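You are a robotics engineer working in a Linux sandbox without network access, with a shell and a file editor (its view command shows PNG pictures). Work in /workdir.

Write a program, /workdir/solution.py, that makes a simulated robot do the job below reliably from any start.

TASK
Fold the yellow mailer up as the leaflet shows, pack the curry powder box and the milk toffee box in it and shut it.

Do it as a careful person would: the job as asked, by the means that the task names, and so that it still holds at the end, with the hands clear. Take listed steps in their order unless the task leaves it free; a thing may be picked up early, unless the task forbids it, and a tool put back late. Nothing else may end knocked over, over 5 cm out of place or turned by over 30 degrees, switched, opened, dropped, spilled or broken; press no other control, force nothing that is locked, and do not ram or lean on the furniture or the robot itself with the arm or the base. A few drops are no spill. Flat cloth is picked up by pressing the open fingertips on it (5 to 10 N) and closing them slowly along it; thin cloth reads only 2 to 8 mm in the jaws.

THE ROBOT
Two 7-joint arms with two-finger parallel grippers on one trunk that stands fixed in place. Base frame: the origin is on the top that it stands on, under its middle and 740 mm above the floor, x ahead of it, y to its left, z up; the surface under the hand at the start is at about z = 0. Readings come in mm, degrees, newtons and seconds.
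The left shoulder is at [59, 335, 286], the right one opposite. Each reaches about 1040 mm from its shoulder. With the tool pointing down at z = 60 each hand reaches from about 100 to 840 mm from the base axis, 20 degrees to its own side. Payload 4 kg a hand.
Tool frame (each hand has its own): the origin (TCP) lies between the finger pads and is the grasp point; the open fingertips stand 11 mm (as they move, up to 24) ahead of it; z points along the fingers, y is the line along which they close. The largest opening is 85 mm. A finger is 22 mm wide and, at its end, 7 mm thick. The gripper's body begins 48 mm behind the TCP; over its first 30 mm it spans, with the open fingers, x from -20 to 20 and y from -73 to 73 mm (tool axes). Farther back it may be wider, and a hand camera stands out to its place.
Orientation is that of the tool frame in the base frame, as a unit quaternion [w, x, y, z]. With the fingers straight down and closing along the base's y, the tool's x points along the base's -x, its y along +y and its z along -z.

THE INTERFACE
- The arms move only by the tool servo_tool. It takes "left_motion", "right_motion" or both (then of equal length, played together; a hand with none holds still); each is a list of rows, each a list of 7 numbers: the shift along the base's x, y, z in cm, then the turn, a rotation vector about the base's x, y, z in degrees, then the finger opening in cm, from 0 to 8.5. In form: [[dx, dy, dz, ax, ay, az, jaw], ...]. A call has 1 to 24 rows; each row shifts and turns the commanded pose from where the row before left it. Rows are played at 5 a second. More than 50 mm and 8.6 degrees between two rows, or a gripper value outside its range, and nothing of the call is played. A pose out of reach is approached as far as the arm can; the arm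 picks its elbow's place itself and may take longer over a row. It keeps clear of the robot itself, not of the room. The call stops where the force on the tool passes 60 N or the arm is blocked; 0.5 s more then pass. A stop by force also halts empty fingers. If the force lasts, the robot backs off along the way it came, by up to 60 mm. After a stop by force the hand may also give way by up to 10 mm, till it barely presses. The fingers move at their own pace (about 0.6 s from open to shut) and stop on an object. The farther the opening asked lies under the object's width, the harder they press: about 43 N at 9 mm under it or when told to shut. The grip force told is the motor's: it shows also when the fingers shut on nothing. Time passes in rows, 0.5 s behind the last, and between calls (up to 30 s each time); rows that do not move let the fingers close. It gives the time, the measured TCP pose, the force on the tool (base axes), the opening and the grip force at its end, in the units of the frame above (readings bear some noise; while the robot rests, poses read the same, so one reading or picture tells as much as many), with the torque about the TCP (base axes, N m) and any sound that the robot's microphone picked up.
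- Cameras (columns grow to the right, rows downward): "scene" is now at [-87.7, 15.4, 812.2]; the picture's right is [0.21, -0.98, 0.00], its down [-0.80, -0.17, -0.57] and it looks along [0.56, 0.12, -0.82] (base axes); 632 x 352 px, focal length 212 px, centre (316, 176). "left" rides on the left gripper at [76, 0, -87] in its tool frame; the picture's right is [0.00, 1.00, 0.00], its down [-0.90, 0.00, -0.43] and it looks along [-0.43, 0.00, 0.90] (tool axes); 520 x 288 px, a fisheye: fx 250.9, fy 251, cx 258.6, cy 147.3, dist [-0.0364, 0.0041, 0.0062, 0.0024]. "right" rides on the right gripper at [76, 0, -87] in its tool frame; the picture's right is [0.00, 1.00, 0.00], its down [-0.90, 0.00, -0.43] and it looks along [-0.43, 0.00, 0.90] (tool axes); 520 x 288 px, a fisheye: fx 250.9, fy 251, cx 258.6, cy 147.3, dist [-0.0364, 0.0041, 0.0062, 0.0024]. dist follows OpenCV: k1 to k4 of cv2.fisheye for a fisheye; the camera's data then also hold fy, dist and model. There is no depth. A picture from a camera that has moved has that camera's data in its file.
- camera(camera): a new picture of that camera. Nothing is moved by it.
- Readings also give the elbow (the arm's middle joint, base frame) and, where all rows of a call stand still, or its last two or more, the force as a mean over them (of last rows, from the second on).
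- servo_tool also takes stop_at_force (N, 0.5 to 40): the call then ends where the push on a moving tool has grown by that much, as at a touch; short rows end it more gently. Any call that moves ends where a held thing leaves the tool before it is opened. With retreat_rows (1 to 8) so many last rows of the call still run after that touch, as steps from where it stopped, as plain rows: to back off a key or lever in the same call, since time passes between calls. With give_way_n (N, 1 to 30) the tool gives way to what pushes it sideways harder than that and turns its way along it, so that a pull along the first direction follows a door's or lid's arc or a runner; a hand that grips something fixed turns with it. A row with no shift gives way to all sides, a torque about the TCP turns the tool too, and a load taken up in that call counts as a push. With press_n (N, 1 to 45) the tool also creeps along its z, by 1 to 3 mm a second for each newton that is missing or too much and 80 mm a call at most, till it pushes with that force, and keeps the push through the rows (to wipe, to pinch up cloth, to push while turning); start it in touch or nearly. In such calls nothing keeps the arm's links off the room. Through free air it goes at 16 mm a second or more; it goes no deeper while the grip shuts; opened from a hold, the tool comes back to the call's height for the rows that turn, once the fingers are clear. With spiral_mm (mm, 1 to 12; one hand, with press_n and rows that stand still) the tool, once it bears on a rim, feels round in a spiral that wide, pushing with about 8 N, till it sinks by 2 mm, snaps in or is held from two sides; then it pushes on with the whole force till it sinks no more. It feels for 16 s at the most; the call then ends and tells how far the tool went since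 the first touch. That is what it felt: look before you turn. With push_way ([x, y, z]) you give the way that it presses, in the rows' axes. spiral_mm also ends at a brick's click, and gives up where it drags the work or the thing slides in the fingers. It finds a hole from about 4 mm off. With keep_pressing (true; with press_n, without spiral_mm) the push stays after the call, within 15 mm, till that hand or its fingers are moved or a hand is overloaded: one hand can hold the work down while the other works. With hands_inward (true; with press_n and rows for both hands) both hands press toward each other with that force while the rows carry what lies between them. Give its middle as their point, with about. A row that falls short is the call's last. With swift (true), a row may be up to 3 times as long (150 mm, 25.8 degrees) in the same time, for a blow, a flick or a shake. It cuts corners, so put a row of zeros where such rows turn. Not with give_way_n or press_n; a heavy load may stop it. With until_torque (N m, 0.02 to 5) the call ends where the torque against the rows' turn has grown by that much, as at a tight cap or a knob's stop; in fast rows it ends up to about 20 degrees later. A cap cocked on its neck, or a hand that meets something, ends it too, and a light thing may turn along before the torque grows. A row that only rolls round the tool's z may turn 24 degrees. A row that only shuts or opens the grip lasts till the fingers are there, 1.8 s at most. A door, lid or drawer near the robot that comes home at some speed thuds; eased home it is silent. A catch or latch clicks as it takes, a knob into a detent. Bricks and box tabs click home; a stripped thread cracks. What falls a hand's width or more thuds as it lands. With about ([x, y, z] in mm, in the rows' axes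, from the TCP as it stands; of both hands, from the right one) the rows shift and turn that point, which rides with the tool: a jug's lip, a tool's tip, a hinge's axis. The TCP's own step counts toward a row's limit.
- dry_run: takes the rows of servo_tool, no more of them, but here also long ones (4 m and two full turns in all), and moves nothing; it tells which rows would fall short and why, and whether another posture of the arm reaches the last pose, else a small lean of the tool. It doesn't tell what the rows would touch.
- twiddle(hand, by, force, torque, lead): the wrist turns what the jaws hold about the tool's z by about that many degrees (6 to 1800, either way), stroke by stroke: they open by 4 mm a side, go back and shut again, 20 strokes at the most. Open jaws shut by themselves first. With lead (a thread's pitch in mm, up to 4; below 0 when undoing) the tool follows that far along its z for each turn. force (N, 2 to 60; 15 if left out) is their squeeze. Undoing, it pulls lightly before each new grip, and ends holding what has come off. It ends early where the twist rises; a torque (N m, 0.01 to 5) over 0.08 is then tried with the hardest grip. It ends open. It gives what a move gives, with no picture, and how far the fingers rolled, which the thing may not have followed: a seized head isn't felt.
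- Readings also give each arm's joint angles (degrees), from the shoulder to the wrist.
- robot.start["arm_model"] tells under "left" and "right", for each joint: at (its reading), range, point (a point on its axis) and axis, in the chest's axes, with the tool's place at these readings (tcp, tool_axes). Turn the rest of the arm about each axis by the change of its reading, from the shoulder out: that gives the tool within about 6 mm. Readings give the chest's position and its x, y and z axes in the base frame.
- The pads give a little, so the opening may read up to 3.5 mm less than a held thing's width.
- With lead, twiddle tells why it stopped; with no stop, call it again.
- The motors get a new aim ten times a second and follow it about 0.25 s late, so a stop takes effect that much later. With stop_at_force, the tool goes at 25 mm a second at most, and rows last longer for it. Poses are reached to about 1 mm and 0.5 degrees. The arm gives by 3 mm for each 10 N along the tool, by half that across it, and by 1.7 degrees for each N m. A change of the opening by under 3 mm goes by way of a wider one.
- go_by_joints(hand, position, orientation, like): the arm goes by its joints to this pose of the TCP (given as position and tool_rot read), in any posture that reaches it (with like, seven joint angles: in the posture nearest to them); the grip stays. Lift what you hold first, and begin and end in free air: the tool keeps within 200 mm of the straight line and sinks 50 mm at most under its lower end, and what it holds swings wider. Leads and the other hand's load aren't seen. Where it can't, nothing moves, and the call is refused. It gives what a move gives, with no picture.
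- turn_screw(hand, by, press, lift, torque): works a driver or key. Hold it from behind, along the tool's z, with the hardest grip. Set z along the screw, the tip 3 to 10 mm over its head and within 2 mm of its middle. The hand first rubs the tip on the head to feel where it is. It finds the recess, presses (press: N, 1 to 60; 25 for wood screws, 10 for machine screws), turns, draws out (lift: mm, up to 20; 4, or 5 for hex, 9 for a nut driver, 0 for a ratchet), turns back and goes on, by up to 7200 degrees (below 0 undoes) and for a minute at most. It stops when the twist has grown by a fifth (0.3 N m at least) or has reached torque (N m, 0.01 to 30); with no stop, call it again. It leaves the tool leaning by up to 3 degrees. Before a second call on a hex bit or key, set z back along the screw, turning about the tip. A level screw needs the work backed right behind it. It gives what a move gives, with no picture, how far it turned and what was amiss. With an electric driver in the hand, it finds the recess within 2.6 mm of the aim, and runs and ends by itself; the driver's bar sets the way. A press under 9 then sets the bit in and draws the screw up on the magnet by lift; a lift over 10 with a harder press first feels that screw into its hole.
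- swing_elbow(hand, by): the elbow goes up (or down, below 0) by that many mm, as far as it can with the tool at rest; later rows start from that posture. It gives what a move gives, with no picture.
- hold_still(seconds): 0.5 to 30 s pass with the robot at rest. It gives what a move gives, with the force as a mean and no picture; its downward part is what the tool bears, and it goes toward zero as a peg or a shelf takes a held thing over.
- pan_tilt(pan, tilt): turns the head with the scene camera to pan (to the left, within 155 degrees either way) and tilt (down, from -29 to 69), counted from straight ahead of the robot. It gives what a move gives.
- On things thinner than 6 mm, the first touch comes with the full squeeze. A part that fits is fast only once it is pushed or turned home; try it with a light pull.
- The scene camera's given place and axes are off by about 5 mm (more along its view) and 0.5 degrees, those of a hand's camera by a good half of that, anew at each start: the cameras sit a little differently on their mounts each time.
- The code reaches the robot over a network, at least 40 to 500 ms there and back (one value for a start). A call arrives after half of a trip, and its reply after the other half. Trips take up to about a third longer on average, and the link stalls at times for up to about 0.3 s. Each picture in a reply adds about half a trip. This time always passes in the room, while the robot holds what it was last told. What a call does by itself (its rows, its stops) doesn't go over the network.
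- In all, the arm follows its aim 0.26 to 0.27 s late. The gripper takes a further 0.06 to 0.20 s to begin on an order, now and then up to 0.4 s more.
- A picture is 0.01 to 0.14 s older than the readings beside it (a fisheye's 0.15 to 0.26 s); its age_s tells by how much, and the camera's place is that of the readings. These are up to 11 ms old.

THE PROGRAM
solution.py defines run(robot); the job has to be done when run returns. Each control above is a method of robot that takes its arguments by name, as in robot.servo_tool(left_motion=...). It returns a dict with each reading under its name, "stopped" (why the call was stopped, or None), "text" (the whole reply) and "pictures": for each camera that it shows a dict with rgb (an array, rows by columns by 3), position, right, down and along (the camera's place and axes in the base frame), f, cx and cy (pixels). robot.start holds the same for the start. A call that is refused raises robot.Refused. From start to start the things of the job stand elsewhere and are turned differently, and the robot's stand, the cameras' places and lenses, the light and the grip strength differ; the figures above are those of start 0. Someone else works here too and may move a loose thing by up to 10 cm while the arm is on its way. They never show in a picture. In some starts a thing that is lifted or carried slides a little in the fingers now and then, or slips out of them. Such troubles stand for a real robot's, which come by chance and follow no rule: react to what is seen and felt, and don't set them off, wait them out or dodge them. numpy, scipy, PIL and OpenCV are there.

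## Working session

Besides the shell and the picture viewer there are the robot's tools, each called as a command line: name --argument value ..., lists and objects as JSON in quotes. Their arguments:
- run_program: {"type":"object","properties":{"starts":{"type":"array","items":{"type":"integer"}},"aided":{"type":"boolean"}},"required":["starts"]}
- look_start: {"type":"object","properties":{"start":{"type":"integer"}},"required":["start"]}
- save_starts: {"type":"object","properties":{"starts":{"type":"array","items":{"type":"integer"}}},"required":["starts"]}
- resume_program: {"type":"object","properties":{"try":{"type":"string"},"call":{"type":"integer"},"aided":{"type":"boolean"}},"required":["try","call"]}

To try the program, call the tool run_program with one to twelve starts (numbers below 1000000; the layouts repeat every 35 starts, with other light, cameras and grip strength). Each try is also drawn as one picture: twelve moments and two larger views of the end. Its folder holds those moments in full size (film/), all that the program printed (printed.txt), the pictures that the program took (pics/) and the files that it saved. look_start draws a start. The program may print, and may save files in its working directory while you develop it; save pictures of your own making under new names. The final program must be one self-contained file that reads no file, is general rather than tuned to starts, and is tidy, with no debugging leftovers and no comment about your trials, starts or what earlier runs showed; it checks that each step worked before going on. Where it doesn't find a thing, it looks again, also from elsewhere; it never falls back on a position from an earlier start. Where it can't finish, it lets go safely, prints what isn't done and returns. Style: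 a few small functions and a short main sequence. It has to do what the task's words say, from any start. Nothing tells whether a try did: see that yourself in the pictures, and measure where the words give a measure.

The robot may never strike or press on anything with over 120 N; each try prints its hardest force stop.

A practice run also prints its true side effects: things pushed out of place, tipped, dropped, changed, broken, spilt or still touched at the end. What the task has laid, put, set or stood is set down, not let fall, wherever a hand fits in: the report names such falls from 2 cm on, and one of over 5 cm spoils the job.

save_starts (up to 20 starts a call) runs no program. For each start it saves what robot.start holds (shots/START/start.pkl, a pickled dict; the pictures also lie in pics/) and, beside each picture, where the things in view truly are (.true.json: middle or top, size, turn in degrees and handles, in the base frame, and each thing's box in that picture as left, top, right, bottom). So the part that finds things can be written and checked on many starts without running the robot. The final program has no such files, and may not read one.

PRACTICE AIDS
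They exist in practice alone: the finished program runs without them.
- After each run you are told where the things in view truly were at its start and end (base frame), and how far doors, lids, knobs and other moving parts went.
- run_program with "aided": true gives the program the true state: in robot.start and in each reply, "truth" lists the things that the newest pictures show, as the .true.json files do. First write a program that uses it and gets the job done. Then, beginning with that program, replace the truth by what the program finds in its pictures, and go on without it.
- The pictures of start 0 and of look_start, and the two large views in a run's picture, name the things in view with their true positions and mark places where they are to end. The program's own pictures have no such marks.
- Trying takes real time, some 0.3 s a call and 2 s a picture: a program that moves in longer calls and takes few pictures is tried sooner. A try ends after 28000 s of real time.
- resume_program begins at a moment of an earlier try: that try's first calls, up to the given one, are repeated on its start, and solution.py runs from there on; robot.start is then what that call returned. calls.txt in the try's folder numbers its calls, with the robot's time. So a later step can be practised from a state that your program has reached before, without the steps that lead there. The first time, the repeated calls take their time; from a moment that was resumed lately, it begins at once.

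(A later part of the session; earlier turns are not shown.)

```bash
cd /workdir; ls; ls src; wc -l src/* steps.py drag.py lib2.py; cat src/p1_model.py
```

```text
drag.py
geo.py
last.sh
lib0.py
lib1.py
lib2.py
mk.sh
mont.py
off.py
pics
run.txt
run2.txt
runs
shots
shots.sh
solution.py
src
start0
steps.py
v
vis.py
p1_model.py
p2_room.py
p4_hand.py
  234 src/p1_model.py
   97 src/p2_room.py
  166 src/p4_hand.py
  355 steps.py
   28 drag.py
  234 lib2.py
 1114 total
"""Fold a flat mailer blank into a box, pack two goods in it and shut it.

Lengths are in mm, angles in degrees, forces in N. A place is (x, y, yaw) on the table. A hand pose is
(x, y, z of the fingertips, lean of the wrist toward x and y, bearing of the hand's camera, opening).
Work on the mailer is laid out in its own frame: origin under the middle of its base, y toward the lid,
x toward side +1.
"""
import itertools
import re

import cv2
import numpy as np
from scipy import ndimage, sparse
from scipy.spatial.transform import Rotation

X, Y, Z = np.eye(3)
HANDS = ('left', 'right')
OTHER = {'left': 'right', 'right': 'left'}
SIDES = (1, -1)


class Trouble(Exception):
    """A step did not work."""


# ---------------------------------------------------------------- geometry

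def vec(*values):
    return np.array(values, float)


def norm(v):
    return np.linalg.norm(v, axis=-1)


def unit(v):
    return v / (norm(v)[..., None] + 1e-9)


def dot(a, b):
    return (a * b).sum(-1)


def wrap(angle):
    return (angle + 180) % 360 - 180


def bearing(v):
    return np.degrees(np.arctan2(v[..., 1], v[..., 0]))


def heading(angle):
    return np.stack([np.cos(np.radians(angle)), np.sin(np.radians(angle))], -1)


def turn(rotation_vector):
    return cv2.Rodrigues(np.radians(rotation_vector))[0]


def spun(v, angle):
    """The plane vectors v turned by angle."""
    c, s = np.moveaxis(heading(angle), -1, 0)
    return np.stack([c * v[..., 0] - s * v[..., 1], s * v[..., 0] + c * v[..., 1]], -1)


def placed(place, points):
    """Points or hand poses, given in the frame of place, in the base frame."""
    place, points = np.asarray(place, float), np.asarray(points, float)
    out = points + 0 * place[..., :1]
    out[..., :2] = place[..., :2] + spun(points, place[..., 2])
    if out.shape[-1] == 7:
        out[..., 3:5] = spun(points[..., 3:5], place[..., 2])
        out[..., 5] += place[..., 2]
    return out


def inverse(place):
    return np.r_[-spun(place, -place[2]), -place[2]]


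def between(points, step):
    """The line through points, cut into pieces no longer than step."""
    points = np.asarray(points, float)
    return np.concatenate([np.linspace(a, b, int(norm(b - a) / step) + 2)[1:] for a, b in zip(points, points[1:])])


def gap(centres, radii, balls):
    """Least clearance between the balls (..., n, 3) of these radii and the balls (..., m, 4)."""
    a, b = centres.astype(np.float32), balls.astype(np.float32)
    square = dot(a, a)[..., None] + dot(b[..., :3], b[..., :3])[..., None, :] - 2 * a @ np.swapaxes(b[..., :3], -1, -2)
    return ((np.sqrt(np.abs(square)) - b[..., None, :, 3]).min(-1) - radii).min(-1)


# ---------------------------------------------------------------- the mailer

HALF = 1.5  # half the card's thickness


def both_ways(half):
    return half + [(-x, y) for x, y in half[::-1]]


def blank():
    """Each panel of the flat blank: its parent, a point of its crease, the way out from it, its outline."""
    panels = {
        'base': (None, None, None, both_ways([(88.3, -51.5), (88.3, 51.5)])),
        'front': ('base', (0, -51.5), -Y, both_ways([(85, -51.5), (85, -113), (10, -113), (7, -106), (1, -103)])),
        'back': ('base', (0, 51.5), Y, both_ways([(85, 51.5), (85, 112.5)])),
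        'lid': ('back', (0, 112.5), Y, both_ways([(77, 112.5), (77, 212)])),
        'tuck': ('lid', (0, 212), Y, both_ways([(73, 212), (73, 246), (70, 256), (63, 263), (53, 266)])),
    }
    ear = [(85, 54), (133, 54), (133, 97), (110, 111), (85, 111)]
    wing = [(77, 114), (95, 119), (110, 130), (122, 146), (130, 162), (130, 185), (77, 204)]
    for s in SIDES:
        for name, parent, crease, outline in (
                ('front ear', 'front', 85, [(x, -y) for x, y in ear]),
                ('back ear', 'back', 85, ear),
                ('wing', 'lid', 77, wing),
                ('outer', 'base', 88.3, [(88.3, -53), (149.4, -53), (149.4, 53), (88.3, 53)]),
                ('top', ('outer', s), 149.4, [(149.4, -48), (156, -48), (156, 48), (149.4, 48)]),
                ('inner', ('top', s), 156, [(156, -48), (215, -46), (215, 46), (156, 48)])):
            panels[name, s] = (parent, (s * crease, 0), s * X, [(s * x, y) for x, y in outline])
    return panels


def rim_of(outline, step=6):
    """Points along an outline, and the outward normals there."""
    outline = np.array(outline, float)
    points = between(np.r_[outline, outline[:1]], step)
    along = points - np.roll(points, 1, 0)
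    normals = spun(unit(along), -90) * np.sign(cv2.contourArea(outline.astype(np.float32), True))
    return np.c_[points, 0 * points[:, 0]], np.c_[normals, 0 * points[:, 0]], np.c_[along, 0 * points[:, 0]]


def area_of(outline, step=16):
    """Points spread over a panel, up to its rim."""
    outline = np.array(outline, np.float32)
    low, high = outline.min(0), outline.max(0)
    grid = itertools.product(*[np.linspace(a, b, int((b - a) / step) + 2) for a, b in zip(low, high)])
    return np.array([(x, y, 0) for x, y in grid if cv2.pointPolygonTest(outline, (float(x), float(y)), True) > -4])


PANELS = blank()
CREASES = list(PANELS)[1:]
RIMS = {name: rim_of(panel[3]) for name, panel in PANELS.items()}
AREAS = {name: area_of(panel[3]) for name, panel in PANELS.items()}


def panel_frames(folds, place=(0, 0, 0)):
    """For each panel the turn and shift that take it from the flat blank to where these folds put it."""
    frames = {'base': (turn(place[2] * Z), vec(place[0], place[1], HALF))}
    for name in CREASES:
        parent, (x, y), out, _ = PANELS[name]
        R, shift = frames[parent]
        own = R @ turn(vec(out[1], -out[0], 0) * folds[name])
        frames[name] = (own, shift + (R - own) @ vec(x, y, 0))
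    return frames


def card_points(folds):
    return np.concatenate([AREAS[name] @ R.T + shift for name, (R, shift) in panel_frames(folds).items()])


def card_balls(folds):
    """The parts of the card that stand up, as small balls."""
    points = card_points(folds)
    points = np.r_[points[points[:, 2] > 12], [(0, 0, -99)]]
    return np.c_[points, np.full(len(points), 3.0)]


# ---------------------------------------------------------------- the arms

SHOULDER = {'left': vec(60, 335, 286), 'right': vec(60, -335, 286)}
UPPER_ARM, FOREARM, WRIST_TO_TCP = 421, 314, 310
# Balls round a hand: x, y, z from the TCP, radius, and what y gains per mm of opening. Fingertips come first.
HAND_BALLS = np.array(
    [(0, s * 3, 8, 12, s / 2) for s in SIDES]
    + [(x, s * y, z, r, s * k) for s in SIDES
       for x, y, z, r, k in ((0, 7, -28, 17, 0.5), (0, 28, -46, 17, 0.25), (0, 45, -66, 18, 0.1), (58, 22, -178, 28, 0))]
    + [(0, 0, -68, 22, 0), (0, 0, -100, 40, 0), (74, 0, -88, 28, 0), (0, 0, -150, 40, 0), (0, 0, -200, 42, 0),
       (0, 0, -255, 45, 0), (0, 0, -310, 52, 0)])
ON_HAND = len(HAND_BALLS)
RADII = np.r_[HAND_BALLS[:, 3], [48] * 7]


def tip_ahead(opening):
    return np.interp(opening, [20, 40, 55, 70, 85], [23.9, 22.5, 19.9, 16.2, 10.8])


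def tool_axes(poses):
    """The tool's x, y and z axes in these poses."""
    lean = np.radians(norm(poses[..., 3:5]))[..., None]
    toward, camera = unit(poses[..., 3:5]), heading(poses[..., 5])
    part = dot(camera, toward)[..., None]
    x = np.concatenate([camera + (np.cos(lean) - 1) * part * toward, -np.sin(lean) * part], -1)
    z = -np.concatenate([np.sin(lean) * toward, np.cos(lean)], -1)
    return x, np.cross(z, x), z


def tcp_of(pose):
    x, y, z = tool_axes(pose)
    return pose[:3] - tip_ahead(pose[6]) * z, np.stack([x, y, z], -1)


def pose_of(tcp, R, opening):
    lean = -unit(R[:2, 2]) * np.degrees(np.arccos(np.clip(-R[2, 2], -1, 1)))
    camera = bearing(turn(vec(lean[1], -lean[0], 0)) @ R[:, 0])
    return np.r_[tcp + tip_ahead(opening) * R[:, 2], lean, camera, opening]


def arm_balls(hand, poses):
    """Centres of the balls round hand and arm, with the elbow up, and how far the joints are from their ends."""
    x, y, z = tool_axes(poses)
    tcp = poses[..., :3] - tip_ahead(poses[..., 6:]) * z
    local = HAND_BALLS[:, :3] + (poses[..., 6:] * HAND_BALLS[:, 4])[..., None] * Y
    wrist = tcp - WRIST_TO_TCP * z
    out = wrist - SHOULDER[hand]
    reach, out = norm(out), unit(out)
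    span = np.clip(reach, 200, 733)[..., None]
    along = (UPPER_ARM ** 2 - FOREARM ** 2 + span ** 2) / (2 * span)
    elbow = SHOULDER[hand] + out * along + unit(Z - out * out[..., 2:]) * np.sqrt(UPPER_ARM ** 2 - along ** 2)
    links = [wrist + t * (elbow - wrist) for t in (0.25, 0.5, 0.75, 1)]
    links += [elbow + t * (SHOULDER[hand] - elbow) for t in (0.22, 0.45, 0.7)]
    centres = np.concatenate([tcp[..., None, :] + local @ np.stack([x, y, z], -2), np.stack(links, -2)], -2)

    forearm, across = unit(wrist - elbow), unit(np.cross(Z, out))
    bend = np.degrees(np.arccos(np.clip(dot(forearm, z), -1, 1)))
    aside, inward = dot(z, across), dot(z, np.cross(across, forearm))
    level = across - (aside / (1 + dot(forearm, z)))[..., None] * (forearm + z)
    twist = np.degrees(np.arctan2(dot(level, x), -dot(level, y)))
    swivel = np.degrees(np.arctan2(aside * np.sign(inward), np.abs(inward) + 0.3))
    slack = np.minimum.reduce([reach - 252, 722 - reach, 2 * (113 - bend), 165 - np.abs(twist),
                               170 - np.abs(twist + swivel)])
    return centres, slack, twist
```

```bash
cd /workdir; cat src/p2_room.py; cat src/p4_hand.py
```

```text
# ---------------------------------------------------------------- pictures and the room

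def project(picture, points):
    """Pixel positions of points; those behind the camera land far outside."""
    local = (points - picture['position']) @ np.array([picture['right'], picture['down'], picture['along']]).T
    aside = norm(local[..., :2]) + 1e-9
    angle = np.minimum(np.arctan2(aside, local[..., 2]), 1.5)
    if picture.get('model') == 'fisheye':
        radius = angle * np.polyval([*picture['dist'][::-1], 1], angle ** 2)
    else:
        radius = np.tan(angle)
    focal = vec(picture['f'], picture.get('fy', picture['f']))
    return local[..., :2] * (radius / aside)[..., None] * focal + (picture['cx'], picture['cy'])


def sample(image, pixels, outside=np.nan):
    """The image's values at these pixel positions."""
    rows = np.reshape(pixels, (-1, pixels.shape[-2], 2)).astype(np.float32)
    values = cv2.remap(image.astype(np.float32), rows, None, cv2.INTER_LINEAR, borderValue=(outside,) * 4)
    return values.reshape(pixels.shape[:-1] + image.shape[2:])


def with_colours(picture, camera):
    """The picture with its yellowness and redness, which change little with the light; NaN outside the lens."""
    r, g, b = cv2.GaussianBlur(picture['rgb'].astype(np.float32), (0, 0), 0.7).transpose(2, 0, 1)
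    rows, columns = np.indices(r.shape)
    dark = np.hypot(columns - picture['cx'], rows - picture['cy']) > (255 if 'dist' in picture else 999)
    blind = np.where(dark, np.nan, 0).astype(np.float32)
    return dict(picture, camera=camera, position=np.array(picture['position'], float), bright=r + g + b + blind,
                yellow=(g - b) / (g + b + 10) + blind, red=(r - g) / (r + g + 10) + blind)


CELL = 10
CORNER = vec(-400, -900, 0)
GROUND = CORNER + CELL * np.stack([*np.indices((146, 181)), np.zeros((146, 181))], -1)
TALL = 290  # what is taken for the height of things whose top can't be told
POSTS = [(0, 0, 50, 60), (10, 0, 58, 160), (-45, 0, 60, 900), (60, 335, 48, 340), (60, -335, 48, 340)]
YELLOW = 0.36


def lookup(grid, points):
    """A ground grid's values at these points."""
    index = np.rint((points[..., :grid.ndim] - CORNER[:grid.ndim]) / CELL).astype(int)
    return grid[tuple(np.moveaxis(np.clip(index, 0, np.array(grid.shape) - 1), -1, 0))]


def bare_wood(picture, region):
    """Pixels that show the table top or the card, going by the colour that prevails in a region of the ground."""
    redness = sample(picture['red'], project(picture, GROUND))[region]
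    if np.isfinite(redness).sum() < 150:
        return np.zeros(picture['red'].shape, bool)
    excess = picture['red'] - np.nanpercentile(redness, 75)
    glare = np.clip(picture['bright'] / np.nanmedian(picture['bright']) - 1.3, 0, 1)
    return (excess > -0.055 - 0.03 * glare) & (excess < 0.08)


def find_table(pictures, seed):
    """The table top as a ground mask: the hull of the wood round the seed."""
    region = norm(GROUND[..., :2] - seed[:2]) < 350
    for _ in range(2):
        wood = sum(sample(bare_wood(p, region), project(p, GROUND), 0) > 0.5 for p in pictures) > 0
        labels = ndimage.label(ndimage.binary_opening(wood, iterations=2))[0]
        top = labels == np.bincount(labels[region & (labels > 0)]).argmax()
        hull = cv2.convexHull(cv2.findNonZero(top.astype(np.uint8)))
        region = cv2.fillConvexPoly(np.zeros(top.shape, np.uint8), hull, 1) > 0
    return region


def find_heights(pictures, table):
    """How high things may stand on each ground cell: up to where some picture sees the table through it."""
    heights = np.where(table, TALL, 0.0)
    for picture in pictures:
        wood, eye = bare_wood(picture, table), picture['position']
        for z in range(0, int(min(TALL, eye[2] - 30)), CELL):
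            on_table = lookup(table, eye + (GROUND + z * Z - eye) * eye[2] / (eye[2] - z))
            through = on_table & (sample(wood, project(picture, GROUND + z * Z), 0) > 0.5)
            heights[through] = np.minimum(heights[through], z)
    heights[~ndimage.binary_erosion(table, iterations=2)] = 0
    return ndimage.grey_opening(heights, 2)


class Room:
    """Distances to the table's edge, to the things on it and to the robot's posts."""

    def __init__(self, table, heights):
        self.table, self.heights = table, heights
        self.inside = CELL * (ndimage.distance_transform_edt(table) - ndimage.distance_transform_edt(~table))
        things, everything = heights > 0, heights.copy()
        for x, y, radius, top in POSTS:
            off = norm(GROUND[..., :2] - (x, y))
            things &= off > radius + 25
            everything[off < radius] = np.maximum(everything[off < radius], top)
        self.from_things = CELL * (ndimage.distance_transform_edt(~things) - 0.5)
        solid = everything[..., None] > CELL * np.arange(75)
        self.from_all = CELL * (ndimage.distance_transform_edt(~solid) - ndimage.distance_transform_edt(solid) - 0.5)


# ---------------------------------------------------------------- moving a hand

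def clearance(room, hand, poses):
    """The balls of an arm in these base frame poses, the room left to its joints and to things, and its twist."""
    centres, slack, twist = arm_balls(hand, poses)
    free = (lookup(room.from_all, centres[..., :-3, :]) - RADII[:-3]).min(-1) - 4
    above = (centres[..., 2:, 2] - RADII[2:]).min(-1) + 5
    return centres, np.minimum.reduce([slack, free, above]), twist


def find_route(room, hand, start, goal, obstacles, radii):
    """Two poses to pass on the way from start to goal, and by how much the way is tighter than its ends."""
    def judge(vias):
        ends = np.broadcast_to([start, goal], (len(vias), 2, 7))
        knots = np.concatenate([ends[:, :1], vias, ends[:, 1:]], 1)
        legs = np.diff(knots, axis=1)
        poses = (knots[:, :3, None] + legs[:, :, None] * np.linspace(0, 1, 10)[:, None]).reshape(len(vias), -1, 7)
        centres, slack, _ = clearance(room, hand, poses)
        slack = np.minimum.reduce([slack, poses[..., 2] - 5, gap(centres[..., :-3, :], radii[:-3], obstacles)])
        length = np.maximum(norm(legs[..., :3]), 5 * norm(legs[..., 3:6])).sum(-1) + norm(legs[..., :3]).sum(-1) / 4
        return (np.maximum(0, 25 - slack) ** 2).sum(-1) + length, slack.min(-1), slack[0, [0, -1]].min()

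    random = np.random.default_rng(0)
    vias = np.array([[start + t * (goal - start), goal + t * (start - goal)] for t in (0, 0.15, 0.33) for _ in range(6)])
    vias[..., 2] = np.maximum(vias[..., 2], np.tile([0, 110, 170, 240, 310, 380], 3)[:, None])
    vias[:, 0, 6], vias[:, 1, 6] = start[6], goal[6]
    for spread in (1, 1, 0.7, 0.5, 0.3, 1, 0.6, 0.3, 0):
        cost, least, at_ends = judge(vias)
        order = np.argsort(cost)
        best, shortfall = vias[order[0]], min(at_ends, 15) - least[order[0]]
        if shortfall < 1:
            break
        noise = random.normal(size=(90, 2, 7)) * vec(90, 90, 70, 10, 10, 25, 0) * spread
        vias = np.r_[vias[order[:6]], np.tile(vias[order[:6]], (15, 1, 1)) + noise]
    return best, shortfall


class Hand:
    """One arm. Poses and forces go in and out in the mailer's frame."""

    def __init__(self, job, name):
        self.job, self.name = job, name
        self.jaw = min(85, self.read('opening'))
        self.aim = self.measured()
        self.busy = False  # it holds the mailer
        self.loaded = False  # it carries a good

    @property
    def other(self):
        return self.job.hands[OTHER[self.name]]

    def read(self, what):
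        return np.array(self.job.reading[f'{self.name}_{what}'], float)

    def measured(self):
        w, *axis = self.read('tool_rot')
        return pose_of(self.read('position'), Rotation.from_quat([*axis, w]).as_matrix(), self.jaw)

    def pose(self):
        return placed(inverse(self.job.place), self.measured())

    def force(self):
        return placed((0, 0, -self.job.place[2]), self.read('ft_force'))

    def balls(self):
        poses = self.measured()
        poses[6] = self.read('opening')
        return np.c_[arm_balls(self.name, poses)[0], RADII]

    def target(self):
        """The pose that the hand was last told; a free hand is simply taken to be there."""
        if norm(self.force()) < 2.5:
            self.aim = self.measured()
        return placed(inverse(self.job.place), self.aim)

    def move(self, *poses, step=40, **options):
        """Go through the poses in rows of at most step. Tells whether a touch that was asked for ended the move."""
        path = placed(self.job.place, np.array([self.target(), *poses]))
        path[1:, 5] += 360 * np.round((path[0, 5] - path[1, 5]) / 360)
        rows = []
        for a, b in zip(path, path[1:]):
            d = b - a
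            shift = norm(d[:3]) + abs(tip_ahead(b[6]) - tip_ahead(a[6]))
            count = int(max(shift / step, (norm(d[3:5]) + abs(d[5])) / 8)) + 1
            rows += [(a + d * i / count, b[6]) for i in range(1, count + 1)]
        while rows:
            self.job.reading = self.job.robot.servo_tool(**{self.name + '_motion': self.motion(rows[:24])}, **options)
            stopped = self.job.reading['stopped']
            done = int(re.search(r'row (\d+)|$', stopped)[1] or 1) if stopped else 24
            (self.aim, self.jaw), rows = rows[:done][-1], rows[done:]
            if stopped or options or 'out of reach' in self.job.reading['text']:
                self.aim = self.measured()
            if stopped and 'left the tool' not in stopped:
                if 'stop_at_force' in options:
                    return True
                raise Trouble(f'the {self.name} arm was stopped: {stopped}')
        return False

    def motion(self, rows):
        frames = [tcp_of(pose) for pose in (self.aim, *(pose for pose, _ in rows))]
        return [[*map(float, (q - p) / 10), *map(float, Rotation.from_matrix(S @ R.T).as_rotvec(degrees=True)),
                 float(jaw) / 10] for (p, R), (q, S), (_, jaw) in zip(frames, frames[1:], rows)]

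    def shift(self, by, **options):
        return self.move(self.target() + np.r_[by, 0, 0, 0, 0], **options)

    def grip(self, jaw, rows=3, **options):
        """Change the opening with the hand standing still."""
        tcp, R = tcp_of(self.target())
        self.move(*[pose_of(tcp, R, jaw)] * rows, **options)

    def touch(self, depth, force=3):
        return self.shift(-depth * Z, step=5, stop_at_force=force)

    def press(self, force, jaw=None, rows=5, **options):
        self.grip(self.jaw if jaw is None else jaw, rows, press_n=force, push_way=[0.0, 0.0, -1.0], **options)

    def travel(self, goal):
        """Go to a pose through free air, round the card, the other arm and the things in the room."""
        vias, shortfall = self.route(goal)
        if shortfall > 5 and not self.other.busy and not self.other.parked():
            self.other.park()
            vias, shortfall = self.route(goal)
        if shortfall > 22:
            raise Trouble(f'no free way for the {self.name} hand')
        self.move(*vias)
        self.raise_elbow()
        if norm(self.pose()[:3] - goal[:3]) > 4:
            self.move(goal)
        if norm(self.pose()[:3] - goal[:3]) > 8:
            raise Trouble(f'the {self.name} hand did not get where it should')

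    def route(self, goal):
        start, goal = self.measured(), placed(self.job.place, goal)
        centres, _, (twist, last_twist) = arm_balls(self.name, np.array([start, goal]))
        if abs(twist) > 120:
            twist += 360 * np.round((self.read('joint angles')[6] * -np.sign(SHOULDER[self.name][1]) - twist) / 360)
        swing = wrap(np.diff(bearing(centres[:, ON_HAND - 1] - SHOULDER[self.name]))[0])
        goal[5] += 360 * np.round((start[5] + swing + last_twist - twist - goal[5]) / 360)
        card = card_balls(self.job.folds)
        card[:, :3] = placed(self.job.place, card[:, :3])
        radii = np.r_[RADII[:2] + 35 * self.loaded, RADII[2:]]
        obstacles = np.r_[card, self.other.balls() + 16 * np.eye(4)[3]]
        vias, shortfall = find_route(self.job.room, self.name, start, goal, obstacles, radii)
        return placed(inverse(self.job.place), np.array([start, *vias, goal])), shortfall

    def raise_elbow(self):
        if norm(self.balls()[ON_HAND + 3, :3] - self.read('elbow')) > 55:
            self.job.reading = self.job.robot.swing_elbow(hand=self.name, by=200.0)

    def home(self):
        s = np.sign(SHOULDER[self.name][1])
        return vec(150, s * 680, 335, 0, 0, s * 75, self.jaw if self.loaded else 85)

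    def parked(self):
        return norm(self.measured()[:3] - self.home()[:3]) < 20

    def park(self):
        self.busy = True
        try:
            if not self.parked():
                self.travel(placed(inverse(self.job.place), self.home()))
        finally:
            self.busy = False
```

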